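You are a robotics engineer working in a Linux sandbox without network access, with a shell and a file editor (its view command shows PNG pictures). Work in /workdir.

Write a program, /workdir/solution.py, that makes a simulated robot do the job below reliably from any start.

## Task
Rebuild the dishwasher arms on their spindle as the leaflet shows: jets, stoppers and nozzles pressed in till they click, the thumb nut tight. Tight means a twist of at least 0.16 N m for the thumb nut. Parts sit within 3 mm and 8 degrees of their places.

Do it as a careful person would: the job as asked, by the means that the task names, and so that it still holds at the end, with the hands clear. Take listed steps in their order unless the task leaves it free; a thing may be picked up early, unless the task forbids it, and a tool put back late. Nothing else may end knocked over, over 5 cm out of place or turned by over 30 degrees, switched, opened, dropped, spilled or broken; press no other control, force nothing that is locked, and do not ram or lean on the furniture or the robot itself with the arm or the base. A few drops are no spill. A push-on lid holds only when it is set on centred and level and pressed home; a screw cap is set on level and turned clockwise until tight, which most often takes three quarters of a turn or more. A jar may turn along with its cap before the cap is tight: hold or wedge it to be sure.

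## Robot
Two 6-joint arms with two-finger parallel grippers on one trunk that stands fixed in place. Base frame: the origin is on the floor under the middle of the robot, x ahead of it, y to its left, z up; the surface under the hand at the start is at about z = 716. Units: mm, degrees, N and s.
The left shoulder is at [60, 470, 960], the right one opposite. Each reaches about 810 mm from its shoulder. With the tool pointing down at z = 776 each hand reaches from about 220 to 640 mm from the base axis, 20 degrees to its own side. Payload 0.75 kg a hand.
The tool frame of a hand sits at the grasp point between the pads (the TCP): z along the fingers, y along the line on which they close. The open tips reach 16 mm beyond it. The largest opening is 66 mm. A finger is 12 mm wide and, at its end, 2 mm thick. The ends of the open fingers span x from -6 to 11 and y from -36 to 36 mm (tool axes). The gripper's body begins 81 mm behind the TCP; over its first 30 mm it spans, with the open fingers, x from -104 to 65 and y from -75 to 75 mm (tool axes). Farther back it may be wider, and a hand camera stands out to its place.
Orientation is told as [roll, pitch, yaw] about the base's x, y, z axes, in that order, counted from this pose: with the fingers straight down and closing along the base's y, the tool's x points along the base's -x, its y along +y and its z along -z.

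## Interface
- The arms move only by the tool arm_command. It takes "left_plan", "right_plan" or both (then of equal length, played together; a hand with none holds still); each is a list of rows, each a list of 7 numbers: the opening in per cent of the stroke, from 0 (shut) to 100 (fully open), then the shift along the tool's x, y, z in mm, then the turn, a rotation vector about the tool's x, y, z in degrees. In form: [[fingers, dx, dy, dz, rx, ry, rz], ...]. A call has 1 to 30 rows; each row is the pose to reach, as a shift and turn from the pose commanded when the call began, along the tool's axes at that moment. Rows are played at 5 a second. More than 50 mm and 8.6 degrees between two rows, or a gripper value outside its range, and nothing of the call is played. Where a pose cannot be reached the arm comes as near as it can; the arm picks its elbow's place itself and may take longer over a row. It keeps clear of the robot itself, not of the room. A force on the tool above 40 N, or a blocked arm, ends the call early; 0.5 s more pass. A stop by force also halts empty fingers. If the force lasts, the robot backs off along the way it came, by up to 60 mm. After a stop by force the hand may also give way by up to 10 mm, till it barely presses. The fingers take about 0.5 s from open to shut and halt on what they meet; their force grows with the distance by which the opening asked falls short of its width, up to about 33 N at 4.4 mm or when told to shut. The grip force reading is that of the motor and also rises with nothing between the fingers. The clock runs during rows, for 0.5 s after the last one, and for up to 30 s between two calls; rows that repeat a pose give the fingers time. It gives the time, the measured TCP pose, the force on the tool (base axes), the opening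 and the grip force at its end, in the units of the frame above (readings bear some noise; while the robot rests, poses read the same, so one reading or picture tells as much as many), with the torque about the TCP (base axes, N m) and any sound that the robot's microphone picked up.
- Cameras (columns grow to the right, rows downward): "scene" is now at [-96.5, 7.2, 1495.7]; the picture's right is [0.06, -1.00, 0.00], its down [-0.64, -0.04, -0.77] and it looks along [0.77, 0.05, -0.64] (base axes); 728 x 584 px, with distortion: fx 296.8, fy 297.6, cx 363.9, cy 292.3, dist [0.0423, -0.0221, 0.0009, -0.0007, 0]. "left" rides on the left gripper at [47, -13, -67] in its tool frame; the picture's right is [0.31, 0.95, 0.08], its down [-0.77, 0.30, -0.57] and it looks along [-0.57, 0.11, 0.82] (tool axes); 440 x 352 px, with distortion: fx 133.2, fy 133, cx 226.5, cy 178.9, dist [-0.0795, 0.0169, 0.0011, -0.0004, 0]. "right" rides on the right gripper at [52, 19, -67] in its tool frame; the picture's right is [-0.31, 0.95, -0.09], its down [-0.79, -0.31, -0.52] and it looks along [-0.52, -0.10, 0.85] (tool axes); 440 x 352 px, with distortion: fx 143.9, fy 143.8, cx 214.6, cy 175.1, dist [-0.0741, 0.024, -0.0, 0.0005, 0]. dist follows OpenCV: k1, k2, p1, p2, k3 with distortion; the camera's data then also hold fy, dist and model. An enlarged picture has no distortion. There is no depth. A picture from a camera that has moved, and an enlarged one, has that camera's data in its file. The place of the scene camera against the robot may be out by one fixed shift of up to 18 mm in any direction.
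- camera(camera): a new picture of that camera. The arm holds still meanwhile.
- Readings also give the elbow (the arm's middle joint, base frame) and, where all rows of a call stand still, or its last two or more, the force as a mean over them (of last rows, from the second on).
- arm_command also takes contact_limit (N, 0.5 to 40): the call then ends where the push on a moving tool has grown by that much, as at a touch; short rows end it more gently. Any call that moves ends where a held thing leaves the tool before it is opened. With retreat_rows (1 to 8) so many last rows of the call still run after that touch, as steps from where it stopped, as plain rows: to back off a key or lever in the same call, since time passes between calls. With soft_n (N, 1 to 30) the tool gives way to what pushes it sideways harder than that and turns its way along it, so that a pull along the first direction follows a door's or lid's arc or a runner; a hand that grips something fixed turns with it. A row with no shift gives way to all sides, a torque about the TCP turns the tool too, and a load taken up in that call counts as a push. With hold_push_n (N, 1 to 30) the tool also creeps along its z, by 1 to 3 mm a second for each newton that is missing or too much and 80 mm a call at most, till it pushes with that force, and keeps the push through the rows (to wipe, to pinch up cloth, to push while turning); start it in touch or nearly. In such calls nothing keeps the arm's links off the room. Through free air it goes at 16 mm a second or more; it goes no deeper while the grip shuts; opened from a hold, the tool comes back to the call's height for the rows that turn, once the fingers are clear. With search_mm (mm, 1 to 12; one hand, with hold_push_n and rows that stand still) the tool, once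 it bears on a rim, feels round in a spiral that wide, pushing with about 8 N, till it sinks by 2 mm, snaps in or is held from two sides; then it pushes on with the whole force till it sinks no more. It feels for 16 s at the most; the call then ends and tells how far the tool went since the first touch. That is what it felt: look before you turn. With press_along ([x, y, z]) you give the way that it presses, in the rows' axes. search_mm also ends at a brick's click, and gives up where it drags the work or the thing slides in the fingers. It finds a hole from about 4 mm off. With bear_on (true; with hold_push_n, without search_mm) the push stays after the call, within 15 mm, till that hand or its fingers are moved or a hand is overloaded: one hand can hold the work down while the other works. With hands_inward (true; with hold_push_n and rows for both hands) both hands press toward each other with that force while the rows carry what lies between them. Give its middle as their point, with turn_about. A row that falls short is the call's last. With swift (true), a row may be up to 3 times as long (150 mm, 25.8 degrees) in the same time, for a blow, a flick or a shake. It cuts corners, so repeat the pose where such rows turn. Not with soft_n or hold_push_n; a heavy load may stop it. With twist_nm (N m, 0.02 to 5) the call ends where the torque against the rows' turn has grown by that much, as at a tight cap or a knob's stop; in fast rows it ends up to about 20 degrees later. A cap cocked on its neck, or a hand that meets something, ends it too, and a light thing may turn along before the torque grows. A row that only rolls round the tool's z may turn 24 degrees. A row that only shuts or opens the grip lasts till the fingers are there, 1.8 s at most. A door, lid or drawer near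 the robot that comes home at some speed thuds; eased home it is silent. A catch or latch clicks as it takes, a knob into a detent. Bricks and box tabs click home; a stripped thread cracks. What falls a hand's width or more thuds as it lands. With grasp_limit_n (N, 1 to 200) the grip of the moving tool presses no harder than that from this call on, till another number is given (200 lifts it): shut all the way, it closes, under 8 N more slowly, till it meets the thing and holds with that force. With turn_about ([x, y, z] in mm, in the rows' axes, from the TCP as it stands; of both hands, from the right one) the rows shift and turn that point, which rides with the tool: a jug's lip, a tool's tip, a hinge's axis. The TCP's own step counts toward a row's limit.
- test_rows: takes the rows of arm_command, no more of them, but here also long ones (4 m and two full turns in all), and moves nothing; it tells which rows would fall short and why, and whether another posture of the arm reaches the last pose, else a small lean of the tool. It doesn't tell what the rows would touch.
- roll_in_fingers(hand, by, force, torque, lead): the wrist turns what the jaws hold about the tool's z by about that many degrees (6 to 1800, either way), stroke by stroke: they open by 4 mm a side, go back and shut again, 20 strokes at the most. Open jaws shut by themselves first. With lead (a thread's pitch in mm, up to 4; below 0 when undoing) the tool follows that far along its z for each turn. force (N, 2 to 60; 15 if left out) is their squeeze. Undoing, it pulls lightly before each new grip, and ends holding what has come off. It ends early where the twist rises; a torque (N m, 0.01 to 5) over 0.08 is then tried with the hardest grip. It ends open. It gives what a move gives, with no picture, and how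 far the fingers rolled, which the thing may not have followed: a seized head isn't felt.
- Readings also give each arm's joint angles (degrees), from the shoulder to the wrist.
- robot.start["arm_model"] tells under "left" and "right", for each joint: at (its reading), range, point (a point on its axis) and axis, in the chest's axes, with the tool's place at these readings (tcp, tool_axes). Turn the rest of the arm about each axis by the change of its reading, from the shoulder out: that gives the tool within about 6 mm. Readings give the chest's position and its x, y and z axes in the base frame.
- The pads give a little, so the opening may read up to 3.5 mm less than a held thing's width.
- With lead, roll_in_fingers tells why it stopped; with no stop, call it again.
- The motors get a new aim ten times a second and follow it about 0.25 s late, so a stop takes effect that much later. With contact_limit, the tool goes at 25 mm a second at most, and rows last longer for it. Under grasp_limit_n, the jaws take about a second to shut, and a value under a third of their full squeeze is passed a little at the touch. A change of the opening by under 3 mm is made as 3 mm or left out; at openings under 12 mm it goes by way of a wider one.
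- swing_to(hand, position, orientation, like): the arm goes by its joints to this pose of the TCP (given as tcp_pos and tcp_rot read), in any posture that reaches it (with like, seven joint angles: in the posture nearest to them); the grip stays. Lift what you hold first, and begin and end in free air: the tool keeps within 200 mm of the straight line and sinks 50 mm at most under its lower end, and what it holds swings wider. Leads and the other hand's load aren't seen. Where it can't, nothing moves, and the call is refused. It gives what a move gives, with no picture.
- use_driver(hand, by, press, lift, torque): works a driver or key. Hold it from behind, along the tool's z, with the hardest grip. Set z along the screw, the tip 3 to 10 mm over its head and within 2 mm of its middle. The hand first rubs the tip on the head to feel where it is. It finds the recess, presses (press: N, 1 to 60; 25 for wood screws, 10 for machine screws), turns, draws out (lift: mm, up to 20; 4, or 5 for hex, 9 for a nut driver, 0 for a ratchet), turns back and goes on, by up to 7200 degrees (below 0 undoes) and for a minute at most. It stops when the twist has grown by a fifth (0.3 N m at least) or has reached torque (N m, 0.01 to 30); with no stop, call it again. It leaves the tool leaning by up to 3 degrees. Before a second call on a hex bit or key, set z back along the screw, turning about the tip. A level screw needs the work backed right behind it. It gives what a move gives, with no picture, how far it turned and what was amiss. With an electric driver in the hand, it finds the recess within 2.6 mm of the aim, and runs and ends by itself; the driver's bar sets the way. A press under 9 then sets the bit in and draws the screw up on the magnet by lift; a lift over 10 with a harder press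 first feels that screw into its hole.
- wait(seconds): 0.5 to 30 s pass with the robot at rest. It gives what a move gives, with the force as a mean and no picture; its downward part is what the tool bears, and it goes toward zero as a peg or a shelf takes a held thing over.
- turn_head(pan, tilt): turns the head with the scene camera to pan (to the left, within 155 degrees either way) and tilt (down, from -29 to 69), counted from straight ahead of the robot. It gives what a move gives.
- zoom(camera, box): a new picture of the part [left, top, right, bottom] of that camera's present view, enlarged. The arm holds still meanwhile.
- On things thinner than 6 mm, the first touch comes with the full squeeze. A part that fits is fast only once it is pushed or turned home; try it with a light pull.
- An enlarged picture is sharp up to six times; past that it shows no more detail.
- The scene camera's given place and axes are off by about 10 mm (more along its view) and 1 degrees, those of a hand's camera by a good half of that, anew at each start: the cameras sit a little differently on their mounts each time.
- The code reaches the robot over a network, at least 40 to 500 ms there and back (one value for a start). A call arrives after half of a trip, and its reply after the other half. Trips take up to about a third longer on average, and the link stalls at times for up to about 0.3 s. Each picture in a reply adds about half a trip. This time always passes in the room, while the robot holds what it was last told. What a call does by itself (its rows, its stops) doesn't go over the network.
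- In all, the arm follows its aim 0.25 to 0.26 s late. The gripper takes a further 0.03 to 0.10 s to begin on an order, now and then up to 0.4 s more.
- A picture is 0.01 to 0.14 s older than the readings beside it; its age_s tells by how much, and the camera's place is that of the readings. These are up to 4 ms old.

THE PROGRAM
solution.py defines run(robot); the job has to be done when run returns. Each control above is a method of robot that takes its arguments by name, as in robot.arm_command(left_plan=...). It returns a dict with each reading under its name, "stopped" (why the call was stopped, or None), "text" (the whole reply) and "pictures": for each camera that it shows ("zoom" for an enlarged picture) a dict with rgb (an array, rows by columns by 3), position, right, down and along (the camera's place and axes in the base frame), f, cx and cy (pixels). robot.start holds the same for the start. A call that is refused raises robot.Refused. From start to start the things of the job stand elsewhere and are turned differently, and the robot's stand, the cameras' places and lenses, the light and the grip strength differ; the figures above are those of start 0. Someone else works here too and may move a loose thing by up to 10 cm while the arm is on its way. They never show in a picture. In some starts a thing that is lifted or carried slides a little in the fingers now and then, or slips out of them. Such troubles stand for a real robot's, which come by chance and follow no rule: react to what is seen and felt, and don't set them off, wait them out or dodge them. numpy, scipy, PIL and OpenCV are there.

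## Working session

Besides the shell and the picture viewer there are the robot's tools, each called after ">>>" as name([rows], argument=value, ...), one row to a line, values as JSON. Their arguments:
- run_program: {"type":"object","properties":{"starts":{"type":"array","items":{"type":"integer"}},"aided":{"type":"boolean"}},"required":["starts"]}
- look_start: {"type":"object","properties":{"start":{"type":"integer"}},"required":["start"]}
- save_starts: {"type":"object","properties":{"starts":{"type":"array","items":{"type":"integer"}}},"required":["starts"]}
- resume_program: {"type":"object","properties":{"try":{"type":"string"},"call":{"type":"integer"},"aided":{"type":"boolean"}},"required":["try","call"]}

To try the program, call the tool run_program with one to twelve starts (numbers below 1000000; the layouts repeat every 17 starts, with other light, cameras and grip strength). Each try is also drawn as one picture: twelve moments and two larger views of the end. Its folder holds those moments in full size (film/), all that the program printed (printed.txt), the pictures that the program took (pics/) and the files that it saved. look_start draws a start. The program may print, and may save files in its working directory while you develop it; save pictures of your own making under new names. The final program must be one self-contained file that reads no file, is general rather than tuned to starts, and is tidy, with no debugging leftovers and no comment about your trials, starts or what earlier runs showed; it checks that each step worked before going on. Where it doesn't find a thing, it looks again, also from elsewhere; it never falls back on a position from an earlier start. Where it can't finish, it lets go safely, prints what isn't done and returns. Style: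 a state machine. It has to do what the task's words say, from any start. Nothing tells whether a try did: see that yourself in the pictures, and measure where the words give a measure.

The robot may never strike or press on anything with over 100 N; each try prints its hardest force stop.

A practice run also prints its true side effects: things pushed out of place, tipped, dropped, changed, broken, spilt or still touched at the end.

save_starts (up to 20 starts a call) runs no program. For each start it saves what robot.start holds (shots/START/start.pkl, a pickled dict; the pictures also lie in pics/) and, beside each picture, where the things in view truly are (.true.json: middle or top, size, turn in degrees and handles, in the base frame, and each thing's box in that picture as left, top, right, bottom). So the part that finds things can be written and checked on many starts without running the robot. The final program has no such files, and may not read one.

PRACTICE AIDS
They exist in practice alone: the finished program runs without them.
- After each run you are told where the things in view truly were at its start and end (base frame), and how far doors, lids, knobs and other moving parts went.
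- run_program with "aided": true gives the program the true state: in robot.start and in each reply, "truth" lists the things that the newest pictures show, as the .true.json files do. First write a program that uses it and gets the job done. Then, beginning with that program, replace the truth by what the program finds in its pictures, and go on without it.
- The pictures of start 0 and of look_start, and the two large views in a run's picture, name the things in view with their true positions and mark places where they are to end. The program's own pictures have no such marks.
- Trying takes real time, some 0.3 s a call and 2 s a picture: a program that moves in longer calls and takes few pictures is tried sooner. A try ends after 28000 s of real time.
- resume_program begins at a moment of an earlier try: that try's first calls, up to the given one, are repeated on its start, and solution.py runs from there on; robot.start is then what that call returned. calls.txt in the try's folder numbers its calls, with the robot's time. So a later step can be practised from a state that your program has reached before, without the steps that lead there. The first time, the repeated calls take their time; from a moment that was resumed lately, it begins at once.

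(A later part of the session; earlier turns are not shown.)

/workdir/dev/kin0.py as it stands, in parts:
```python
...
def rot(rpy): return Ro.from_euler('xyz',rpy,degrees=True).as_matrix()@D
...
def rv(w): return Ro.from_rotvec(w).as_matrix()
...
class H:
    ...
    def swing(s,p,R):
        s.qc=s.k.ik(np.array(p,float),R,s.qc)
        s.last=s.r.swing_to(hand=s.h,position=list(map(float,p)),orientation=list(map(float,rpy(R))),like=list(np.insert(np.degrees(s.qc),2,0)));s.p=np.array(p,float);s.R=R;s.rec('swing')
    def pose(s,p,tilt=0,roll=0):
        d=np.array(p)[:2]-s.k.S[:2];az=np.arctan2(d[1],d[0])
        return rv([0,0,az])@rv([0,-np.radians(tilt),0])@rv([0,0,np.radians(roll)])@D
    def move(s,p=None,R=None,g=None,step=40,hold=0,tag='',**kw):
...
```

```bash
cd /workdir; cat dev/kin0.py - > solution.py <<'EOF'
import cv2
def run(robot):
    log=[];shots=[]
    L=H(robot,'left',log);R=H(robot,'right',log)
    L.swing([300,470,1050],rot([0,0,0]))
    R.swing([300,-470,1050],rot([0,0,0]))
    robot.turn_head(pan=-12,tilt=52)
    full=robot.camera(camera='scene')['pictures']['scene']
    def box(c,P,half):
        q=np.c_[c['right'],c['down'],c['along']].T@(np.array(P)-c['position']);u=q[:2]/q[2]*c['f']+[c['cx'],c['cy']]
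        h=half*c['f']/q[2];return [float(v) for v in (u[0]-h,u[1]-.8*h,u[0]+h,u[1]+.8*h)]
    def shot(cam,b,tag):
        r=robot.zoom(camera=cam,box=b);shots.append(dict(h=cam,tag=tag,pic=r['pictures']['zoom'],i=len(log)-1))
    for y in(-420,-130,160): shot('scene',box(full,[480,y,730],270),'tile')
    shot('scene',box(full,[760,-160,850],300),'leaf')
    shot('scene',box(full,[640,560,800],330),'leaf2')
    for A,sg in ((R,-1),(L,1)):
        p=[340,-230,860] if sg<0 else [340,60,860]
        A.move([p[0],p[1],1000],A.pose(p,0));A.move(p)
        for g in (100,40):
            A.move(g=g,hold=3);shot(A.h,[90,60,350,268],'finger')
        if sg<0 and abs(robot.start['head pan, tilt'][0]-3.7)<.2:
            for ro in (0,90,-90):
                d=np.array([400,-100,1000.])-full['position'];d/=np.linalg.norm(d)
                z=np.cross([0,0,1],d);z/=np.linalg.norm(z);Rm=np.c_[np.cross(d,z),d,z]
                if Rm[2,0]>0:Rm=Rm@np.diag([-1,-1,1])
                try:A.swing([400,-50,1000],Rm@rv([0,0,np.radians(ro)]))
                except Exception as e: print(e);continue
                A.move(g=100,hold=3)
                shot('scene',box(full,[400,-130,1000],190),'grip')
        A.swing([300,470*sg,1050],rot([0,0,0]))
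    pickle.dump((robot.start,log,shots,full),open('log.pkl','wb'))
EOF
```

```text
(no output)
```

>>> run_program(starts=[0,1,2,3,4,5,6,7,8], aided=true)

```text
start 0: the program crashed; ended at 20 s after 21 calls; force stops 0; side effects: none; picture: runs/008_start0/film.png
truly, at the start (base frame, mm): thrust washer middle [644.0, 125.0, 719.0], turned -57.0 degrees; wash arm middle [578.0, -95.0, 729.0], turned -99.0 degrees; spacer bush middle [511.0, 129.0, 724.0], turned -75.0 degrees; rinse arm middle [655.0, -119.0, 726.0], turned -96.0 degrees; wash jet middle [449.0, -437.0, 733.0], turned -52.0 degrees; wash jet middle [468.0, -397.0, 733.0], turned 75.0 degrees; wash jet middle [409.0, -418.0, 733.0], turned 62.0 degrees; wash jet middle [432.0, 196.0, 733.0], turned -122.0 degrees; wash jet middle [459.0, 139.0, 733.0], turned -38.0 degrees; wash jet middle [474.0, 181.0, 733.0], turned -157.0 degrees; clean-out stopper middle [375.0, 170.0, 733.0], turned 126.0 degrees; clean-out stopper middle [389.0, 211.0, 733.0], turned -65.0 degrees; rinse nozzle middle [368.0, -398.0, 733.0], turned 20.0 degrees; rinse nozzle middle [387.0, -359.0, 733.0], turned -50.0 degrees; rinse nozzle middle [417.0, 155.0, 733.0], turned -90.0 degrees; rinse nozzle middle [427.0, -378.0, 733.0], turned -61.0 degrees
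truly, at the end (base frame, mm): thrust washer middle [644.0, 125.0, 719.0], turned -57.0 degrees; wash arm middle [578.0, -95.0, 729.0], turned -99.0 degrees; spacer bush middle [511.0, 129.0, 724.0], turned -75.0 degrees; rinse arm middle [655.0, -119.0, 726.0], turned -96.0 degrees; wash jet middle [449.0, -437.0, 733.0], turned -52.0 degrees; wash jet middle [468.0, -397.0, 733.0], turned 75.0 degrees; wash jet middle [409.0, -418.0, 733.0], turned 62.0 degrees; wash jet middle [432.0, 196.0, 733.0], turned -122.0 degrees; wash jet middle [459.0, 139.0, 733.0], turned -38.0 degrees; wash jet middle [474.0, 181.0, 733.0], turned -157.0 degrees; clean-out stopper middle [375.0, 170.0, 733.0], turned 126.0 degrees; clean-out stopper middle [389.0, 211.0, 733.0], turned -65.0 degrees; rinse nozzle middle [368.0, -398.0, 733.0], turned 20.0 degrees; rinse nozzle middle [387.0, -359.0, 733.0], turned -50.0 degrees; rinse nozzle middle [417.0, 155.0, 733.0], turned -90.0 degrees; rinse nozzle middle [427.0, -378.0, 733.0], turned -61.0 degrees
loop of ufunc does not support argument 0 of type NoneType which has no callable degrees method
Traceback (most recent call last):
  File "solution.py", line 87, in run
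    A.swing([300,470*sg,1050],rot([0,0,0]))
    ~~~~~~~^^^^^^^^^^^^^^^^^^^^^^^^^^^^^^^^
  File "solution.py", line 39, in swing
    s.qc=s.k.ik(np.array(p,float),R,s.qc)
         ~~~~~~^^^^^^^^^^^^^^^^^^^^^^^^^^
  File "solution.py", line 26, in ik
    q=q.copy()
      ^^^^^^
AttributeError: 'NoneType' object has no attribute 'copy'

start 1: the program ran to its end; ended at 26 s after 23 calls; force stops 0; side effects: none; picture: runs/008_start1/film.png
truly, at the start (base frame, mm): thrust washer middle [511.0, 231.0, 723.0], turned -70.0 degrees; wash arm middle [538.0, -88.0, 733.0], turned -73.0 degrees; spacer bush middle [569.0, 195.0, 728.0], turned -101.0 degrees; rinse arm middle [612.0, -88.0, 730.0], turned -84.0 degrees; wash jet middle [317.0, 130.0, 737.0], turned -48.0 degrees; wash jet middle [336.0, -385.0, 737.0], turned 130.0 degrees; wash jet middle [346.0, 164.0, 737.0], turned -126.0 degrees; wash jet middle [352.0, -426.0, 737.0], turned -171.0 degrees; wash jet middle [375.0, 198.0, 737.0], turned 43.0 degrees; wash jet middle [409.0, 170.0, 737.0], turned -74.0 degrees; clean-out stopper middle [419.0, -352.0, 737.0], turned -22.0 degrees; clean-out stopper middle [435.0, -392.0, 737.0], turned 76.0 degrees; rinse nozzle middle [351.0, 101.0, 737.0], turned 58.0 degrees; rinse nozzle middle [380.0, 136.0, 737.0], turned 24.0 degrees; rinse nozzle middle [377.0, -368.0, 737.0], turned -78.0 degrees; rinse nozzle middle [394.0, -409.0, 737.0], turned -51.0 degrees
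truly, at the end (base frame, mm): thrust washer middle [511.0, 231.0, 723.0], turned -70.0 degrees; wash arm middle [538.0, -88.0, 733.0], turned -73.0 degrees; spacer bush middle [569.0, 195.0, 728.0], turned -101.0 degrees; rinse arm middle [612.0, -88.0, 730.0], turned -84.0 degrees; wash jet middle [317.0, 130.0, 737.0], turned -48.0 degrees; wash jet middle [336.0, -385.0, 737.0], turned 130.0 degrees; wash jet middle [346.0, 164.0, 737.0], turned -126.0 degrees; wash jet middle [352.0, -426.0, 737.0], turned -171.0 degrees; wash jet middle [375.0, 198.0, 737.0], turned 43.0 degrees; wash jet middle [409.0, 170.0, 737.0], turned -74.0 degrees; clean-out stopper middle [419.0, -352.0, 737.0], turned -22.0 degrees; clean-out stopper middle [435.0, -392.0, 737.0], turned 76.0 degrees; rinse nozzle middle [351.0, 101.0, 737.0], turned 58.0 degrees; rinse nozzle middle [380.0, 136.0, 737.0], turned 24.0 degrees; rinse nozzle middle [377.0, -368.0, 737.0], turned -78.0 degrees; rinse nozzle middle [394.0, -409.0, 737.0], turned -51.0 degrees

start 2: the program crashed; ended at 6 s after 9 calls; force stops 0; side effects: none; picture: runs/008_start2/film.png
truly, at the start (base frame, mm): thrust washer middle [486.0, 51.0, 723.0], turned -82.0 degrees; wash arm middle [608.0, -208.0, 733.0], turned -92.0 degrees; spacer bush middle [647.0, 81.0, 728.0], turned -67.0 degrees; rinse arm middle [545.0, -173.0, 730.0], turned -96.0 degrees; wash jet middle [344.0, 121.0, 737.0], turned 115.0 degrees; wash jet middle [361.0, 81.0, 737.0], turned -139.0 degrees; wash jet middle [386.0, 139.0, 737.0], turned -62.0 degrees; wash jet middle [403.0, 98.0, 737.0], turned 23.0 degrees; wash jet middle [427.0, 156.0, 737.0], turned 4.0 degrees; wash jet middle [363.0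, -438.0, 737.0], turned -83.0 degrees; clean-out stopper middle [393.0, -404.0, 737.0], turned -67.0 degrees; clean-out stopper middle [426.0, -433.0, 737.0], turned -170.0 degrees; rinse nozzle middle [444.0, 115.0, 737.0], turned -142.0 degrees; rinse nozzle middle [367.0, -501.0, 737.0], turned -173.0 degrees; rinse nozzle middle [334.0, -472.0, 737.0], turned 155.0 degrees; rinse nozzle middle [396.0, -467.0, 737.0], turned 88.0 degrees
truly, at the end (base frame, mm): thrust washer middle [486.0, 51.0, 723.0], turned -82.0 degrees; wash arm middle [608.0, -208.0, 733.0], turned -92.0 degrees; spacer bush middle [647.0, 81.0, 728.0], turned -67.0 degrees; rinse arm middle [545.0, -173.0, 730.0], turned -96.0 degrees; wash jet middle [344.0, 121.0, 737.0], turned 115.0 degrees; wash jet middle [361.0, 81.0, 737.0], turned -139.0 degrees; wash jet middle [386.0, 139.0, 737.0], turned -62.0 degrees; wash jet middle [403.0, 98.0, 737.0], turned 23.0 degrees; wash jet middle [427.0, 156.0, 737.0], turned 4.0 degrees; wash jet middle [363.0, -438.0, 737.0], turned -83.0 degrees; clean-out stopper middle [393.0, -404.0, 737.0], turned -67.0 degrees; clean-out stopper middle [426.0, -433.0, 737.0], turned -170.0 degrees; rinse nozzle middle [444.0, 115.0, 737.0], turned -142.0 degrees; rinse nozzle middle [367.0, -501.0, 737.0], turned -173.0 degrees; rinse nozzle middle [334.0, -472.0, 737.0], turned 155.0 degrees; rinse nozzle middle [396.0, -467.0, 737.0], turned 88.0 degrees
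Traceback (most recent call last):
  File "solution.py", line 72, in run
    shot('scene',box(full,[640,560,800],330),'leaf2')
    ~~~~^^^^^^^^^^^^^^^^^^^^^^^^^^^^^^^^^^^^^^^^^^^^^
  File "solution.py", line 69, in shot
    r=robot.zoom(camera=cam,box=b);shots.append(dict(h=cam,tag=tag,pic=r['pictures']['zoom'],i=len(log)-1))
Refused: -71.34841021490689 is not a number from 0 to 728

start 3: the program ran to its end; ended at 30 s after 23 calls; force stops 0; side effects: none; picture: runs/008_start3/film.png
truly, at the start (base frame, mm): thrust washer middle [454.0, 146.0, 721.0], turned -95.0 degrees; wash arm middle [485.0, -97.0, 731.0], turned -98.0 degrees; spacer bush middle [498.0, 132.0, 726.0], turned -100.0 degrees; rinse arm middle [564.0, -71.0, 728.0], turned -87.0 degrees; wash jet middle [391.0, -395.0, 736.0], turned 18.0 degrees; wash jet middle [329.0, -387.0, 735.0], turned -37.0 degrees; wash jet middle [365.0, -360.0, 735.0], turned 51.0 degrees; wash jet middle [253.0, 200.0, 735.0], turned -162.0 degrees; wash jet middle [343.0, 201.0, 735.0], turned -170.0 degrees; wash jet middle [344.0, 157.0, 735.0], turned 165.0 degrees; clean-out stopper middle [401.0, -333.0, 735.0], turned -142.0 degrees; clean-out stopper middle [427.0, -369.0, 735.0], turned -79.0 degrees; rinse nozzle middle [299.0, 156.0, 735.0], turned -39.0 degrees; rinse nozzle middle [298.0, 200.0, 735.0], turned -145.0 degrees; rinse nozzle middle [355.0, -422.0, 735.0], turned -76.0 degrees; rinse nozzle middle [254.0, 156.0, 735.0], turned 106.0 degrees
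truly, at the end (base frame, mm): thrust washer middle [454.0, 146.0, 721.0], turned -95.0 degrees; wash arm middle [485.0, -97.0, 731.0], turned -98.0 degrees; spacer bush middle [498.0, 132.0, 726.0], turned -100.0 degrees; rinse arm middle [564.0, -71.0, 728.0], turned -87.0 degrees; wash jet middle [391.0, -395.0, 736.0], turned 18.0 degrees; wash jet middle [329.0, -387.0, 735.0], turned -37.0 degrees; wash jet middle [365.0, -360.0, 735.0], turned 51.0 degrees; wash jet middle [253.0, 200.0, 735.0], turned -162.0 degrees; wash jet middle [343.0, 201.0, 735.0], turned -170.0 degrees; wash jet middle [344.0, 157.0, 735.0], turned 165.0 degrees; clean-out stopper middle [401.0, -333.0, 735.0], turned -142.0 degrees; clean-out stopper middle [427.0, -369.0, 735.0], turned -79.0 degrees; rinse nozzle middle [299.0, 156.0, 735.0], turned -39.0 degrees; rinse nozzle middle [298.0, 200.0, 735.0], turned -145.0 degrees; rinse nozzle middle [355.0, -422.0, 735.0], turned -76.0 degrees; rinse nozzle middle [254.0, 156.0, 735.0], turned 106.0 degrees

start 4: the program crashed; ended at 5 s after 9 calls; force stops 0; side effects: none; picture: runs/008_start4/film.png
truly, at the start (base frame, mm): thrust washer middle [538.0, 94.0, 719.0], turned -45.0 degrees; wash arm middle [547.0, -131.0, 729.0], turned -99.0 degrees; spacer bush middle [606.0, -435.0, 724.0], turned -110.0 degrees; rinse arm middle [606.0, -173.0, 726.0], turned -90.0 degrees; wash jet middle [377.0, 208.0, 733.0], turned 19.0 degrees; wash jet middle [463.0, 157.0, 733.0], turned 154.0 degrees; wash jet middle [422.0, 204.0, 733.0], turned -2.0 degrees; wash jet middle [418.0, 161.0, 733.0], turned -38.0 degrees; wash jet middle [467.0, 201.0, 733.0], turned -10.0 degrees; wash jet middle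 [440.0, -425.0, 733.0], turned -88.0 degrees; clean-out stopper middle [484.0, -433.0, 733.0], turned -84.0 degrees; clean-out stopper middle [477.0, -476.0, 733.0], turned 140.0 degrees; rinse nozzle middle [396.0, -418.0, 733.0], turned 116.0 degrees; rinse nozzle middle [388.0, -461.0, 733.0], turned 104.0 degrees; rinse nozzle middle [374.0, 164.0, 733.0], turned -43.0 degrees; rinse nozzle middle [433.0, -469.0, 733.0], turned -46.0 degrees
truly, at the end (base frame, mm): thrust washer middle [538.0, 94.0, 719.0], turned -45.0 degrees; wash arm middle [547.0, -131.0, 729.0], turned -99.0 degrees; spacer bush middle [606.0, -435.0, 724.0], turned -110.0 degrees; rinse arm middle [606.0, -173.0, 726.0], turned -90.0 degrees; wash jet middle [377.0, 208.0, 733.0], turned 19.0 degrees; wash jet middle [463.0, 157.0, 733.0], turned 154.0 degrees; wash jet middle [422.0, 204.0, 733.0], turned -2.0 degrees; wash jet middle [418.0, 161.0, 733.0], turned -38.0 degrees; wash jet middle [467.0, 201.0, 733.0], turned -10.0 degrees; wash jet middle [440.0, -425.0, 733.0], turned -88.0 degrees; clean-out stopper middle [484.0, -433.0, 733.0], turned -84.0 degrees; clean-out stopper middle [477.0, -476.0, 733.0], turned 140.0 degrees; rinse nozzle middle [396.0, -418.0, 733.0], turned 116.0 degrees; rinse nozzle middle [388.0, -461.0, 733.0], turned 104.0 degrees; rinse nozzle middle [374.0, 164.0, 733.0], turned -43.0 degrees; rinse nozzle middle [433.0, -469.0, 733.0], turned -46.0 degrees
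Traceback (most recent call last):
  File "solution.py", line 72, in run
    shot('scene',box(full,[640,560,800],330),'leaf2')
    ~~~~^^^^^^^^^^^^^^^^^^^^^^^^^^^^^^^^^^^^^^^^^^^^^
  File "solution.py", line 69, in shot
    r=robot.zoom(camera=cam,box=b);shots.append(dict(h=cam,tag=tag,pic=r['pictures']['zoom'],i=len(log)-1))
Refused: -98.43360540170713 is not a number from 0 to 728

start 5: the program crashed; ended at 6 s after 9 calls; force stops 0; side effects: none; picture: runs/008_start5/film.png
truly, at the start (base frame, mm): thrust washer middle [601.0, 76.0, 725.0], turned -73.0 degrees; wash arm middle [614.0, -158.0, 735.0], turned -86.0 degrees; spacer bush middle [580.0, -470.0, 730.0], turned -95.0 degrees; rinse arm middle [550.0, -150.0, 732.0], turned -83.0 degrees; wash jet middle [294.0, -455.0, 739.0], turned 38.0 degrees; wash jet middle [382.0, -438.0, 739.0], turned -3.0 degrees; wash jet middle [338.0, -447.0, 739.0], turned -111.0 degrees; wash jet middle [391.0, -481.0, 739.0], turned 2.0 degrees; wash jet middle [348.0, 38.0, 740.0], turned 108.0 degrees; wash jet middle [370.0, 76.0, 739.0], turned 134.0 degrees; clean-out stopper middle [448.0, 30.0, 739.0], turned -2.0 degrees; clean-out stopper middle [425.0, -7.0, 739.0], turned 12.0 degrees; rinse nozzle middle [346.0, -490.0, 739.0], turned 42.0 degrees; rinse nozzle middle [386.0, 16.0, 739.0], turned 109.0 degrees; rinse nozzle middle [409.0, 53.0, 739.0], turned -161.0 degrees; rinse nozzle middle [302.0, -499.0, 739.0], turned -103.0 degrees
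truly, at the end (base frame, mm): thrust washer middle [601.0, 76.0, 725.0], turned -73.0 degrees; wash arm middle [614.0, -158.0, 735.0], turned -86.0 degrees; spacer bush middle [580.0, -470.0, 730.0], turned -95.0 degrees; rinse arm middle [550.0, -150.0, 732.0], turned -83.0 degrees; wash jet middle [294.0, -455.0, 739.0], turned 38.0 degrees; wash jet middle [382.0, -438.0, 739.0], turned -3.0 degrees; wash jet middle [338.0, -447.0, 739.0], turned -111.0 degrees; wash jet middle [391.0, -481.0, 739.0], turned 2.0 degrees; wash jet middle [348.0, 38.0, 740.0], turned 108.0 degrees; wash jet middle [370.0, 76.0, 739.0], turned 134.0 degrees; clean-out stopper middle [448.0, 30.0, 739.0], turned -2.0 degrees; clean-out stopper middle [425.0, -7.0, 739.0], turned 12.0 degrees; rinse nozzle middle [346.0, -490.0, 739.0], turned 42.0 degrees; rinse nozzle middle [386.0, 16.0, 739.0], turned 109.0 degrees; rinse nozzle middle [409.0, 53.0, 739.0], turned -161.0 degrees; rinse nozzle middle [302.0, -499.0, 739.0], turned -103.0 degrees
Traceback (most recent call last):
  File "solution.py", line 72, in run
    shot('scene',box(full,[640,560,800],330),'leaf2')
    ~~~~^^^^^^^^^^^^^^^^^^^^^^^^^^^^^^^^^^^^^^^^^^^^^
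  File "solution.py", line 69, in shot
    r=robot.zoom(camera=cam,box=b);shots.append(dict(h=cam,tag=tag,pic=r['pictures']['zoom'],i=len(log)-1))
Refused: -71.49830910224881 is not a number from 0 to 728

start 6: the program crashed; ended at 10 s after 9 calls; force stops 0; side effects: none; picture: runs/008_start6/film.png
truly, at the start (base frame, mm): thrust washer middle [578.0, 67.0, 719.0], turned -78.0 degrees; wash arm middle [558.0, -159.0, 729.0], turned -97.0 degrees; spacer bush middle [576.0, 162.0, 724.0], turned -103.0 degrees; rinse arm middle [622.0, -165.0, 726.0], turned -92.0 degrees; wash jet middle [456.0, -482.0, 733.0], turned -44.0 degrees; wash jet middle [441.0, 67.0, 733.0], turned 58.0 degrees; wash jet middle [395.0, -467.0, 733.0], turned -11.0 degrees; wash jet middle [423.0, 107.0, 733.0], turned 128.0 degrees; wash jet middle [506.0, 143.0, 733.0], turned -11.0 degrees; wash jet middle [523.0, 103.0, 733.0], turned 15.0 degrees; clean-out stopper middle [473.0, -421.0, 733.0], turned -99.0 degrees; clean-out stopper middle [495.0, -459.0, 733.0], turned -68.0 degrees; rinse nozzle middle [434.0, -444.0, 733.0], turned 64.0 degrees; rinse nozzle middle [417.0, -505.0, 733.0], turned -24.0 degrees; rinse nozzle middle [482.0, 85.0, 733.0], turned -4.0 degrees; rinse nozzle middle [465.0, 125.0, 733.0], turned 57.0 degrees
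truly, at the end (base frame, mm): thrust washer middle [578.0, 67.0, 719.0], turned -78.0 degrees; wash arm middle [558.0, -159.0, 729.0], turned -97.0 degrees; spacer bush middle [576.0, 162.0, 724.0], turned -103.0 degrees; rinse arm middle [622.0, -165.0, 726.0], turned -92.0 degrees; wash jet middle [456.0, -482.0, 733.0], turned -44.0 degrees; wash jet middle [441.0, 67.0, 733.0], turned 58.0 degrees; wash jet middle [395.0, -467.0, 733.0], turned -11.0 degrees; wash jet middle [423.0, 107.0, 733.0], turned 128.0 degrees; wash jet middle [506.0, 143.0, 733.0], turned -11.0 degrees; wash jet middle [523.0, 103.0, 733.0], turned 15.0 degrees; clean-out stopper middle [473.0, -421.0, 733.0], turned -99.0 degrees; clean-out stopper middle [495.0, -459.0, 733.0], turned -68.0 degrees; rinse nozzle middle [434.0, -444.0, 733.0], turned 64.0 degrees; rinse nozzle middle [417.0, -505.0, 733.0], turned -24.0 degrees; rinse nozzle middle [482.0, 85.0, 733.0], turned -4.0 degrees; rinse nozzle middle [465.0, 125.0, 733.0], turned 57.0 degrees
Traceback (most recent call last):
  File "solution.py", line 72, in run
    shot('scene',box(full,[640,560,800],330),'leaf2')
    ~~~~^^^^^^^^^^^^^^^^^^^^^^^^^^^^^^^^^^^^^^^^^^^^^
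  File "solution.py", line 69, in shot
    r=robot.zoom(camera=cam,box=b);shots.append(dict(h=cam,tag=tag,pic=r['pictures']['zoom'],i=len(log)-1))
Refused: -26.265389678642094 is not a number from 0 to 728

start 7: the program ran to its end; ended at 22 s after 23 calls; force stops 0; side effects: none; picture: runs/008_start7/film.png
truly, at the start (base frame, mm): thrust washer middle [584.0, 70.0, 722.0], turned -121.0 degrees; wash arm middle [558.0, -155.0, 732.0], turned -99.0 degrees; spacer bush middle [546.0, -498.0, 727.0], turned -104.0 degrees; rinse arm middle [616.0, -195.0, 729.0], turned -101.0 degrees; wash jet middle [476.0, -460.0, 736.0], turned 2.0 degrees; wash jet middle [507.0, -429.0, 736.0], turned -130.0 degrees; wash jet middle [385.0, 132.0, 736.0], turned -61.0 degrees; wash jet middle [476.0, -397.0, 736.0], turned -72.0 degrees; wash jet middle [413.0, -396.0, 736.0], turned -67.0 degrees; wash jet middle [418.0, 79.0, 736.0], turned -62.0 degrees; clean-out stopper middle [330.0, 100.0, 736.0], turned -150.0 degrees; clean-out stopper middle [341.0, 142.0, 736.0], turned -82.0 degrees; rinse nozzle middle [444.0, -365.0, 736.0], turned 8.0 degrees; rinse nozzle middle [428.0, 121.0, 736.0], turned 123.0 degrees; rinse nozzle middle [374.0, 89.0, 736.0], turned 118.0 degrees; rinse nozzle middle [445.0, -428.0, 736.0], turned 102.0 degrees
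truly, at the end (base frame, mm): thrust washer middle [584.0, 70.0, 722.0], turned -121.0 degrees; wash arm middle [558.0, -155.0, 732.0], turned -99.0 degrees; spacer bush middle [546.0, -498.0, 727.0], turned -104.0 degrees; rinse arm middle [616.0, -195.0, 729.0], turned -101.0 degrees; wash jet middle [476.0, -460.0, 736.0], turned 2.0 degrees; wash jet middle [507.0, -429.0, 736.0], turned -130.0 degrees; wash jet middle [385.0, 132.0, 736.0], turned -61.0 degrees; wash jet middle [476.0, -397.0, 736.0], turned -72.0 degrees; wash jet middle [413.0, -396.0, 736.0], turned -67.0 degrees; wash jet middle [418.0, 79.0, 736.0], turned -62.0 degrees; clean-out stopper middle [330.0, 100.0, 736.0], turned -150.0 degrees; clean-out stopper middle [341.0, 142.0, 736.0], turned -82.0 degrees; rinse nozzle middle [444.0, -365.0, 736.0], turned 8.0 degrees; rinse nozzle middle [428.0, 121.0, 736.0], turned 123.0 degrees; rinse nozzle middle [374.0, 89.0, 736.0], turned 118.0 degrees; rinse nozzle middle [445.0, -428.0, 736.0], turned 102.0 degrees

start 8: the program ran to its end; ended at 25 s after 23 calls; force stops 0; side effects: none; picture: runs/008_start8/film.png
truly, at the start (base frame, mm): thrust washer middle [505.0, 86.0, 729.0], turned -58.0 degrees; wash arm middle [560.0, -131.0, 739.0], turned -89.0 degrees; spacer bush middle [599.0, -393.0, 734.0], turned -67.0 degrees; rinse arm middle [618.0, -163.0, 736.0], turned -95.0 degrees; wash jet middle [364.0, 161.0, 743.0], turned -26.0 degrees; wash jet middle [440.0, -420.0, 743.0], turned 57.0 degrees; wash jet middle [301.0, 159.0, 743.0], turned 62.0 degrees; wash jet middle [481.0, -403.0, 743.0], turned -135.0 degrees; wash jet middle [506.0, -345.0, 743.0], turned 57.0 degrees; wash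 jet middle [333.0, 129.0, 743.0], turned 118.0 degrees; clean-out stopper middle [364.0, 224.0, 743.0], turned -102.0 degrees; clean-out stopper middle [396.0, 193.0, 743.0], turned -50.0 degrees; rinse nozzle middle [464.0, -362.0, 743.0], turned 23.0 degrees; rinse nozzle middle [333.0, 192.0, 743.0], turned -117.0 degrees; rinse nozzle middle [523.0, -386.0, 743.0], turned 172.0 degrees; rinse nozzle middle [423.0, -380.0, 743.0], turned 35.0 degrees
truly, at the end (base frame, mm): thrust washer middle [505.0, 86.0, 729.0], turned -58.0 degrees; wash arm middle [560.0, -131.0, 739.0], turned -89.0 degrees; spacer bush middle [599.0, -393.0, 734.0], turned -67.0 degrees; rinse arm middle [618.0, -163.0, 736.0], turned -95.0 degrees; wash jet middle [364.0, 161.0, 743.0], turned -26.0 degrees; wash jet middle [440.0, -420.0, 743.0], turned 57.0 degrees; wash jet middle [301.0, 159.0, 743.0], turned 62.0 degrees; wash jet middle [481.0, -403.0, 743.0], turned -135.0 degrees; wash jet middle [506.0, -345.0, 743.0], turned 57.0 degrees; wash jet middle [333.0, 129.0, 743.0], turned 118.0 degrees; clean-out stopper middle [364.0, 224.0, 743.0], turned -102.0 degrees; clean-out stopper middle [396.0, 193.0, 743.0], turned -50.0 degrees; rinse nozzle middle [464.0, -362.0, 743.0], turned 23.0 degrees; rinse nozzle middle [333.0, 192.0, 743.0], turned -117.0 degrees; rinse nozzle middle [523.0, -386.0, 743.0], turned 172.0 degrees; rinse nozzle middle [423.0, -380.0, 743.0], turned 35.0 degrees
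```

>>> run_program(starts=[9,10,11,12,13,14,15,16], aided=true)

```text
start 9: the program crashed; ended at 5 s after 9 calls; force stops 0; side effects: none; picture: runs/009_start9/film.png
truly, at the start (base frame, mm): thrust washer middle [572.0, 31.0, 720.0], turned -99.0 degrees; wash arm middle [476.0, -194.0, 730.0], turned -103.0 degrees; spacer bush middle [508.0, -506.0, 725.0], turned -67.0 degrees; rinse arm middle [543.0, -221.0, 727.0], turned -97.0 degrees; wash jet middle [371.0, -504.0, 735.0], turned -48.0 degrees; wash jet middle [311.0, 66.0, 734.0], turned 91.0 degrees; wash jet middle [374.0, 75.0, 734.0], turned 36.0 degrees; wash jet middle [337.0, -533.0, 734.0], turned 29.0 degrees; wash jet middle [410.0, 49.0, 734.0], turned -1.0 degrees; wash jet middle [384.0, 13.0, 734.0], turned -85.0 degrees; clean-out stopper middle [377.0, -441.0, 734.0], turned -55.0 degrees; clean-out stopper middle [405.0, -474.0, 734.0], turned 82.0 degrees; rinse nozzle middle [309.0, -500.0, 734.0], turned -146.0 degrees; rinse nozzle middle [348.0, 40.0, 734.0], turned 58.0 degrees; rinse nozzle middle [343.0, -470.0, 734.0], turned -15.0 degrees; rinse nozzle middle [337.0, 102.0, 734.0], turned 69.0 degrees
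truly, at the end (base frame, mm): thrust washer middle [572.0, 31.0, 720.0], turned -99.0 degrees; wash arm middle [476.0, -194.0, 730.0], turned -103.0 degrees; spacer bush middle [508.0, -506.0, 725.0], turned -67.0 degrees; rinse arm middle [543.0, -221.0, 727.0], turned -97.0 degrees; wash jet middle [371.0, -504.0, 735.0], turned -48.0 degrees; wash jet middle [311.0, 66.0, 734.0], turned 91.0 degrees; wash jet middle [374.0, 75.0, 734.0], turned 36.0 degrees; wash jet middle [337.0, -533.0, 734.0], turned 29.0 degrees; wash jet middle [410.0, 49.0, 734.0], turned -1.0 degrees; wash jet middle [384.0, 13.0, 734.0], turned -85.0 degrees; clean-out stopper middle [377.0, -441.0, 734.0], turned -55.0 degrees; clean-out stopper middle [405.0, -474.0, 734.0], turned 82.0 degrees; rinse nozzle middle [309.0, -500.0, 734.0], turned -146.0 degrees; rinse nozzle middle [348.0, 40.0, 734.0], turned 58.0 degrees; rinse nozzle middle [343.0, -470.0, 734.0], turned -15.0 degrees; rinse nozzle middle [337.0, 102.0, 734.0], turned 69.0 degrees
Traceback (most recent call last):
  File "solution.py", line 72, in run
    shot('scene',box(full,[640,560,800],330),'leaf2')
    ~~~~^^^^^^^^^^^^^^^^^^^^^^^^^^^^^^^^^^^^^^^^^^^^^
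  File "solution.py", line 69, in shot
    r=robot.zoom(camera=cam,box=b);shots.append(dict(h=cam,tag=tag,pic=r['pictures']['zoom'],i=len(log)-1))
Refused: -61.06615255413567 is not a number from 0 to 728

start 10: the program crashed; ended at 9 s after 9 calls; force stops 0; side effects: none; picture: runs/009_start10/film.png
truly, at the start (base frame, mm): thrust washer middle [570.0, 127.0, 718.0], turned -110.0 degrees; wash arm middle [539.0, -183.0, 728.0], turned -98.0 degrees; spacer bush middle [639.0, 158.0, 723.0], turned -133.0 degrees; rinse arm middle [607.0, -141.0, 725.0], turned -98.0 degrees; wash jet middle [386.0, -429.0, 732.0], turned -123.0 degrees; wash jet middle [365.0, 169.0, 732.0], turned -152.0 degrees; wash jet middle [418.0, -397.0, 732.0], turned 134.0 degrees; wash jet middle [323.0, 154.0, 732.0], turned 1.0 degrees; wash jet middle [408.0, 184.0, 732.0], turned -144.0 degrees; wash jet middle [422.0, 142.0, 732.0], turned -1.0 degrees; clean-out stopper middle [419.0, -334.0, 732.0], turned -14.0 degrees; clean-out stopper middle [450.0, -366.0, 732.0], turned 158.0 degrees; rinse nozzle middle [380.0, 127.0, 732.0], turned 143.0 degrees; rinse nozzle middle [387.0, -366.0, 732.0], turned -70.0 degrees; rinse nozzle middle [337.0, 112.0, 732.0], turned -153.0 degrees; rinse nozzle middle [355.0, -398.0, 732.0], turned 89.0 degrees
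truly, at the end (base frame, mm): thrust washer middle [570.0, 127.0, 718.0], turned -110.0 degrees; wash arm middle [539.0, -183.0, 728.0], turned -98.0 degrees; spacer bush middle [639.0, 158.0, 723.0], turned -133.0 degrees; rinse arm middle [607.0, -141.0, 725.0], turned -98.0 degrees; wash jet middle [386.0, -429.0, 732.0], turned -123.0 degrees; wash jet middle [365.0, 169.0, 732.0], turned -152.0 degrees; wash jet middle [418.0, -397.0, 732.0], turned 134.0 degrees; wash jet middle [323.0, 154.0, 732.0], turned 1.0 degrees; wash jet middle [408.0, 184.0, 732.0], turned -144.0 degrees; wash jet middle [422.0, 142.0, 732.0], turned -1.0 degrees; clean-out stopper middle [419.0, -334.0, 732.0], turned -14.0 degrees; clean-out stopper middle [450.0, -366.0, 732.0], turned 158.0 degrees; rinse nozzle middle [380.0, 127.0, 732.0], turned 143.0 degrees; rinse nozzle middle [387.0, -366.0, 732.0], turned -70.0 degrees; rinse nozzle middle [337.0, 112.0, 732.0], turned -153.0 degrees; rinse nozzle middle [355.0, -398.0, 732.0], turned 89.0 degrees
Traceback (most recent call last):
  File "solution.py", line 72, in run
    shot('scene',box(full,[640,560,800],330),'leaf2')
    ~~~~^^^^^^^^^^^^^^^^^^^^^^^^^^^^^^^^^^^^^^^^^^^^^
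  File "solution.py", line 69, in shot
    r=robot.zoom(camera=cam,box=b);shots.append(dict(h=cam,tag=tag,pic=r['pictures']['zoom'],i=len(log)-1))
Refused: -48.62447105057592 is not a number from 0 to 728

start 11: the program crashed; ended at 7 s after 9 calls; force stops 0; side effects: none; picture: runs/009_start11/film.png
truly, at the start (base frame, mm): thrust washer middle [521.0, 99.0, 719.0], turned -126.0 degrees; wash arm middle [582.0, -232.0, 729.0], turned -101.0 degrees; spacer bush middle [412.0, -476.0, 724.0], turned -108.0 degrees; rinse arm middle [518.0, -191.0, 726.0], turned -94.0 degrees; wash jet middle [387.0, 45.0, 733.0], turned 177.0 degrees; wash jet middle [282.0, -485.0, 733.0], turned 130.0 degrees; wash jet middle [343.0, 36.0, 733.0], turned 54.0 degrees; wash jet middle [334.0, 79.0, 733.0], turned -94.0 degrees; wash jet middle [378.0, 88.0, 733.0], turned 115.0 degrees; wash jet middle [364.0, -449.0, 733.0], turned -78.0 degrees; clean-out stopper middle [422.0, 98.0, 733.0], turned 171.0 degrees; clean-out stopper middle [431.0, 55.0, 733.0], turned -87.0 degrees; rinse nozzle middle [347.0, -409.0, 733.0], turned -150.0 degrees; rinse nozzle middle [306.0, -427.0, 733.0], turned -75.0 degrees; rinse nozzle middle [323.0, -467.0, 733.0], turned 83.0 degrees; rinse nozzle middle [264.0, -445.0, 733.0], turned -15.0 degrees
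truly, at the end (base frame, mm): thrust washer middle [521.0, 99.0, 719.0], turned -126.0 degrees; wash arm middle [582.0, -232.0, 729.0], turned -101.0 degrees; spacer bush middle [412.0, -476.0, 724.0], turned -108.0 degrees; rinse arm middle [518.0, -191.0, 726.0], turned -94.0 degrees; wash jet middle [387.0, 45.0, 733.0], turned 177.0 degrees; wash jet middle [282.0, -485.0, 733.0], turned 130.0 degrees; wash jet middle [343.0, 36.0, 733.0], turned 54.0 degrees; wash jet middle [334.0, 79.0, 733.0], turned -94.0 degrees; wash jet middle [378.0, 88.0, 733.0], turned 115.0 degrees; wash jet middle [364.0, -449.0, 733.0], turned -78.0 degrees; clean-out stopper middle [422.0, 98.0, 733.0], turned 171.0 degrees; clean-out stopper middle [431.0, 55.0, 733.0], turned -87.0 degrees; rinse nozzle middle [347.0, -409.0, 733.0], turned -150.0 degrees; rinse nozzle middle [306.0, -427.0, 733.0], turned -75.0 degrees; rinse nozzle middle [323.0, -467.0, 733.0], turned 83.0 degrees; rinse nozzle middle [264.0, -445.0, 733.0], turned -15.0 degrees
Traceback (most recent call last):
  File "solution.py", line 72, in run
    shot('scene',box(full,[640,560,800],330),'leaf2')
    ~~~~^^^^^^^^^^^^^^^^^^^^^^^^^^^^^^^^^^^^^^^^^^^^^
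  File "solution.py", line 69, in shot
    r=robot.zoom(camera=cam,box=b);shots.append(dict(h=cam,tag=tag,pic=r['pictures']['zoom'],i=len(log)-1))
Refused: -51.45046279378094 is not a number from 0 to 728

start 12: the program ran to its end; ended at 22 s after 23 calls; force stops 0; side effects: none; picture: runs/009_start12/film.png
truly, at the start (base frame, mm): thrust washer middle [593.0, 94.0, 724.0], turned -107.0 degrees; wash arm middle [536.0, -151.0, 734.0], turned -106.0 degrees; spacer bush middle [594.0, -451.0, 729.0], turned -134.0 degrees; rinse arm middle [594.0, -215.0, 731.0], turned -89.0 degrees; wash jet middle [355.0, 96.0, 738.0], turned 51.0 degrees; wash jet middle [373.0, 56.0, 738.0], turned -40.0 degrees; wash jet middle [396.0, 115.0, 738.0], turned 17.0 degrees; wash jet middle [436.0, 134.0, 738.0], turned 59.0 degrees; wash jet middle [466.0, -459.0, 738.0], turned 25.0 degrees; wash jet middle [416.0, -421.0, 738.0], turned 79.0 degrees; clean-out stopper middle [505.0, -409.0, 738.0], turned -8.0 degrees; clean-out stopper middle [511.0, -453.0, 738.0], turned -44.0 degrees; rinse nozzle middle [422.0, -465.0, 738.0], turned -53.0 degrees; rinse nozzle middle [455.0, 94.0, 738.0], turned 171.0 degrees; rinse nozzle middle [461.0, -415.0, 738.0], turned -53.0 degrees; rinse nozzle middle [414.0, 75.0, 738.0], turned 68.0 degrees
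truly, at the end (base frame, mm): thrust washer middle [593.0, 94.0, 724.0], turned -107.0 degrees; wash arm middle [536.0, -151.0, 734.0], turned -106.0 degrees; spacer bush middle [594.0, -451.0, 729.0], turned -134.0 degrees; rinse arm middle [594.0, -215.0, 731.0], turned -89.0 degrees; wash jet middle [355.0, 96.0, 738.0], turned 51.0 degrees; wash jet middle [373.0, 56.0, 738.0], turned -40.0 degrees; wash jet middle [396.0, 115.0, 738.0], turned 17.0 degrees; wash jet middle [436.0, 134.0, 738.0], turned 59.0 degrees; wash jet middle [466.0, -459.0, 738.0], turned 25.0 degrees; wash jet middle [416.0, -421.0, 738.0], turned 79.0 degrees; clean-out stopper middle [505.0, -409.0, 738.0], turned -8.0 degrees; clean-out stopper middle [511.0, -453.0, 738.0], turned -44.0 degrees; rinse nozzle middle [422.0, -465.0, 738.0], turned -53.0 degrees; rinse nozzle middle [455.0, 94.0, 738.0], turned 171.0 degrees; rinse nozzle middle [461.0, -415.0, 738.0], turned -53.0 degrees; rinse nozzle middle [414.0, 75.0, 738.0], turned 68.0 degrees

start 13: the program crashed; ended at 8 s after 9 calls; force stops 0; side effects: none; picture: runs/009_start13/film.png
truly, at the start (base frame, mm): thrust washer middle [635.0, 89.0, 730.0], turned -109.0 degrees; wash arm middle [555.0, -173.0, 740.0], turned -84.0 degrees; spacer bush middle [496.0, -478.0, 735.0], turned -111.0 degrees; rinse arm middle [626.0, -174.0, 737.0], turned -80.0 degrees; wash jet middle [463.0, 78.0, 744.0], turned -47.0 degrees; wash jet middle [367.0, -330.0, 745.0], turned -148.0 degrees; wash jet middle [407.0, 107.0, 744.0], turned 89.0 degrees; wash jet middle [420.0, 65.0, 744.0], turned 163.0 degrees; wash jet middle [311.0, -360.0, 744.0], turned 149.0 degrees; wash jet middle [324.0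, -318.0, 744.0], turned 90.0 degrees; clean-out stopper middle [410.0, -343.0, 744.0], turned 57.0 degrees; clean-out stopper middle [398.0, -385.0, 744.0], turned -157.0 degrees; rinse nozzle middle [355.0, -373.0, 744.0], turned -84.0 degrees; rinse nozzle middle [450.0, 120.0, 744.0], turned 122.0 degrees; rinse nozzle middle [364.0, 94.0, 744.0], turned 169.0 degrees; rinse nozzle middle [377.0, 52.0, 744.0], turned -87.0 degrees
truly, at the end (base frame, mm): thrust washer middle [635.0, 89.0, 730.0], turned -109.0 degrees; wash arm middle [555.0, -173.0, 740.0], turned -84.0 degrees; spacer bush middle [496.0, -478.0, 735.0], turned -111.0 degrees; rinse arm middle [626.0, -174.0, 737.0], turned -80.0 degrees; wash jet middle [463.0, 78.0, 744.0], turned -47.0 degrees; wash jet middle [367.0, -330.0, 745.0], turned -148.0 degrees; wash jet middle [407.0, 107.0, 744.0], turned 89.0 degrees; wash jet middle [420.0, 65.0, 744.0], turned 163.0 degrees; wash jet middle [311.0, -360.0, 744.0], turned 149.0 degrees; wash jet middle [324.0, -318.0, 744.0], turned 90.0 degrees; clean-out stopper middle [410.0, -343.0, 744.0], turned 57.0 degrees; clean-out stopper middle [398.0, -385.0, 744.0], turned -157.0 degrees; rinse nozzle middle [355.0, -373.0, 744.0], turned -84.0 degrees; rinse nozzle middle [450.0, 120.0, 744.0], turned 122.0 degrees; rinse nozzle middle [364.0, 94.0, 744.0], turned 169.0 degrees; rinse nozzle middle [377.0, 52.0, 744.0], turned -87.0 degrees
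Traceback (most recent call last):
  File "solution.py", line 72, in run
    shot('scene',box(full,[640,560,800],330),'leaf2')
    ~~~~^^^^^^^^^^^^^^^^^^^^^^^^^^^^^^^^^^^^^^^^^^^^^
  File "solution.py", line 69, in shot
    r=robot.zoom(camera=cam,box=b);shots.append(dict(h=cam,tag=tag,pic=r['pictures']['zoom'],i=len(log)-1))
Refused: -54.47810661202146 is not a number from 0 to 728

start 14: the program crashed; ended at 8 s after 9 calls; force stops 0; side effects: none; picture: runs/009_start14/film.png
truly, at the start (base frame, mm): thrust washer middle [536.0, 107.0, 726.0], turned -110.0 degrees; wash arm middle [522.0, -167.0, 736.0], turned -82.0 degrees; spacer bush middle [611.0, 28.0, 731.0], turned -58.0 degrees; rinse arm middle [626.0, -193.0, 733.0], turned -85.0 degrees; wash jet middle [352.0, 55.0, 740.0], turned -125.0 degrees; wash jet middle [384.0, 24.0, 740.0], turned -124.0 degrees; wash jet middle [415.0, 119.0, 740.0], turned 44.0 degrees; wash jet middle [406.0, -454.0, 740.0], turned 102.0 degrees; wash jet middle [411.0, -411.0, 740.0], turned 7.0 degrees; wash jet middle [446.0, 88.0, 740.0], turned 21.0 degrees; clean-out stopper middle [456.0, -416.0, 740.0], turned 27.0 degrees; clean-out stopper middle [451.0, -460.0, 740.0], turned -59.0 degrees; rinse nozzle middle [367.0, -405.0, 740.0], turned -150.0 degrees; rinse nozzle middle [361.0, -449.0, 740.0], turned 0.0 degrees; rinse nozzle middle [384.0, 87.0, 740.0], turned 31.0 degrees; rinse nozzle middle [415.0, 56.0, 740.0], turned 71.0 degrees
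truly, at the end (base frame, mm): thrust washer middle [536.0, 107.0, 726.0], turned -110.0 degrees; wash arm middle [522.0, -167.0, 736.0], turned -82.0 degrees; spacer bush middle [611.0, 28.0, 731.0], turned -58.0 degrees; rinse arm middle [626.0, -193.0, 733.0], turned -85.0 degrees; wash jet middle [352.0, 55.0, 740.0], turned -125.0 degrees; wash jet middle [384.0, 24.0, 740.0], turned -124.0 degrees; wash jet middle [415.0, 119.0, 740.0], turned 44.0 degrees; wash jet middle [406.0, -454.0, 740.0], turned 102.0 degrees; wash jet middle [411.0, -411.0, 740.0], turned 7.0 degrees; wash jet middle [446.0, 88.0, 740.0], turned 21.0 degrees; clean-out stopper middle [456.0, -416.0, 740.0], turned 27.0 degrees; clean-out stopper middle [451.0, -460.0, 740.0], turned -59.0 degrees; rinse nozzle middle [367.0, -405.0, 740.0], turned -150.0 degrees; rinse nozzle middle [361.0, -449.0, 740.0], turned 0.0 degrees; rinse nozzle middle [384.0, 87.0, 740.0], turned 31.0 degrees; rinse nozzle middle [415.0, 56.0, 740.0], turned 71.0 degrees
Traceback (most recent call last):
  File "solution.py", line 72, in run
    shot('scene',box(full,[640,560,800],330),'leaf2')
    ~~~~^^^^^^^^^^^^^^^^^^^^^^^^^^^^^^^^^^^^^^^^^^^^^
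  File "solution.py", line 69, in shot
    r=robot.zoom(camera=cam,box=b);shots.append(dict(h=cam,tag=tag,pic=r['pictures']['zoom'],i=len(log)-1))
Refused: -25.854210851400396 is not a number from 0 to 728

start 15: the program crashed; ended at 5 s after 9 calls; force stops 0; side effects: none; picture: runs/009_start15/film.png
truly, at the start (base frame, mm): thrust washer middle [519.0, 42.0, 722.0], turned -114.0 degrees; wash arm middle [545.0, -168.0, 732.0], turned -106.0 degrees; spacer bush middle [510.0, -422.0, 727.0], turned -126.0 degrees; rinse arm middle [617.0, -176.0, 729.0], turned -100.0 degrees; wash jet middle [402.0, 160.0, 736.0], turned 60.0 degrees; wash jet middle [397.0, -405.0, 736.0], turned -38.0 degrees; wash jet middle [435.0, 129.0, 736.0], turned 96.0 degrees; wash jet middle [346.0, -369.0, 736.0], turned -159.0 degrees; wash jet middle [353.0, -413.0, 736.0], turned -128.0 degrees; wash jet middle [390.0, -362.0, 736.0], turned 84.0 degrees; clean-out stopper middle [434.0, -355.0, 736.0], turned 27.0 degrees; clean-out stopper middle [441.0, -398.0, 736.0], turned -160.0 degrees; rinse nozzle middle [404.0, 97.0, 736.0], turned -114.0 degrees; rinse nozzle middle [467.0, 97.0, 736.0], turned -33.0 degrees; rinse nozzle middle [437.0, 66.0, 736.0], turned -24.0 degrees; rinse nozzle middle [372.0, 128.0, 736.0], turned -158.0 degrees
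truly, at the end (base frame, mm): thrust washer middle [519.0, 42.0, 722.0], turned -114.0 degrees; wash arm middle [545.0, -168.0, 732.0], turned -106.0 degrees; spacer bush middle [510.0, -422.0, 727.0], turned -126.0 degrees; rinse arm middle [617.0, -176.0, 729.0], turned -100.0 degrees; wash jet middle [402.0, 160.0, 736.0], turned 60.0 degrees; wash jet middle [397.0, -405.0, 736.0], turned -38.0 degrees; wash jet middle [435.0, 129.0, 736.0], turned 96.0 degrees; wash jet middle [346.0, -369.0, 736.0], turned -159.0 degrees; wash jet middle [353.0, -413.0, 736.0], turned -128.0 degrees; wash jet middle [390.0, -362.0, 736.0], turned 84.0 degrees; clean-out stopper middle [434.0, -355.0, 736.0], turned 27.0 degrees; clean-out stopper middle [441.0, -398.0, 736.0], turned -160.0 degrees; rinse nozzle middle [404.0, 97.0, 736.0], turned -114.0 degrees; rinse nozzle middle [467.0, 97.0, 736.0], turned -33.0 degrees; rinse nozzle middle [437.0, 66.0, 736.0], turned -24.0 degrees; rinse nozzle middle [372.0, 128.0, 736.0], turned -158.0 degrees
Traceback (most recent call last):
  File "solution.py", line 72, in run
    shot('scene',box(full,[640,560,800],330),'leaf2')
    ~~~~^^^^^^^^^^^^^^^^^^^^^^^^^^^^^^^^^^^^^^^^^^^^^
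  File "solution.py", line 69, in shot
    r=robot.zoom(camera=cam,box=b);shots.append(dict(h=cam,tag=tag,pic=r['pictures']['zoom'],i=len(log)-1))
Refused: -1.6100040453208777 is not a number from 0 to 728

start 16: the program crashed; ended at 5 s after 9 calls; force stops 0; side effects: none; picture: runs/009_start16/film.png
truly, at the start (base frame, mm): thrust washer middle [630.0, 163.0, 729.0], turned -107.0 degrees; wash arm middle [556.0, -108.0, 739.0], turned -87.0 degrees; spacer bush middle [522.0, 267.0, 734.0], turned -75.0 degrees; rinse arm middle [607.0, -57.0, 736.0], turned -89.0 degrees; wash jet middle [360.0, 196.0, 743.0], turned 104.0 degrees; wash jet middle [390.0, -333.0, 743.0], turned 129.0 degrees; wash jet middle [364.0, -390.0, 743.0], turned 3.0 degrees; wash jet middle [343.0, 156.0, 743.0], turned -109.0 degrees; wash jet middle [443.0, 162.0, 743.0], turned 9.0 degrees; wash jet middle [406.0, -374.0, 743.0], turned 95.0 degrees; clean-out stopper middle [432.0, -317.0, 743.0], turned -134.0 degrees; clean-out stopper middle [448.0, -358.0, 743.0], turned -44.0 degrees; rinse nozzle middle [348.0, -349.0, 743.0], turned 106.0 degrees; rinse nozzle middle [402.0, 179.0, 743.0], turned -152.0 degrees; rinse nozzle middle [385.0, 138.0, 743.0], turned -132.0 degrees; rinse nozzle middle [426.0, 121.0, 743.0], turned -32.0 degrees
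truly, at the end (base frame, mm): thrust washer middle [630.0, 163.0, 729.0], turned -107.0 degrees; wash arm middle [556.0, -108.0, 739.0], turned -87.0 degrees; spacer bush middle [522.0, 267.0, 734.0], turned -75.0 degrees; rinse arm middle [607.0, -57.0, 736.0], turned -89.0 degrees; wash jet middle [360.0, 196.0, 743.0], turned 104.0 degrees; wash jet middle [390.0, -333.0, 743.0], turned 129.0 degrees; wash jet middle [364.0, -390.0, 743.0], turned 3.0 degrees; wash jet middle [343.0, 156.0, 743.0], turned -109.0 degrees; wash jet middle [443.0, 162.0, 743.0], turned 9.0 degrees; wash jet middle [406.0, -374.0, 743.0], turned 95.0 degrees; clean-out stopper middle [432.0, -317.0, 743.0], turned -134.0 degrees; clean-out stopper middle [448.0, -358.0, 743.0], turned -44.0 degrees; rinse nozzle middle [348.0, -349.0, 743.0], turned 106.0 degrees; rinse nozzle middle [402.0, 179.0, 743.0], turned -152.0 degrees; rinse nozzle middle [385.0, 138.0, 743.0], turned -132.0 degrees; rinse nozzle middle [426.0, 121.0, 743.0], turned -32.0 degrees
Traceback (most recent call last):
  File "solution.py", line 72, in run
    shot('scene',box(full,[640,560,800],330),'leaf2')
    ~~~~^^^^^^^^^^^^^^^^^^^^^^^^^^^^^^^^^^^^^^^^^^^^^
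  File "solution.py", line 69, in shot
    r=robot.zoom(camera=cam,box=b);shots.append(dict(h=cam,tag=tag,pic=r['pictures']['zoom'],i=len(log)-1))
Refused: -54.48748972703419 is not a number from 0 to 728
```

```bash
cd /workdir; ls runs
```

```text
002_start1
003_start0
004_start0
005_start0
005_start1
006_start0
007_start0
008_start0
008_start1
008_start2
008_start3
008_start4
008_start5
008_start6
008_start7
008_start8
009_start10
009_start11
009_start12
009_start13
009_start14
009_start15
009_start16
009_start9
```

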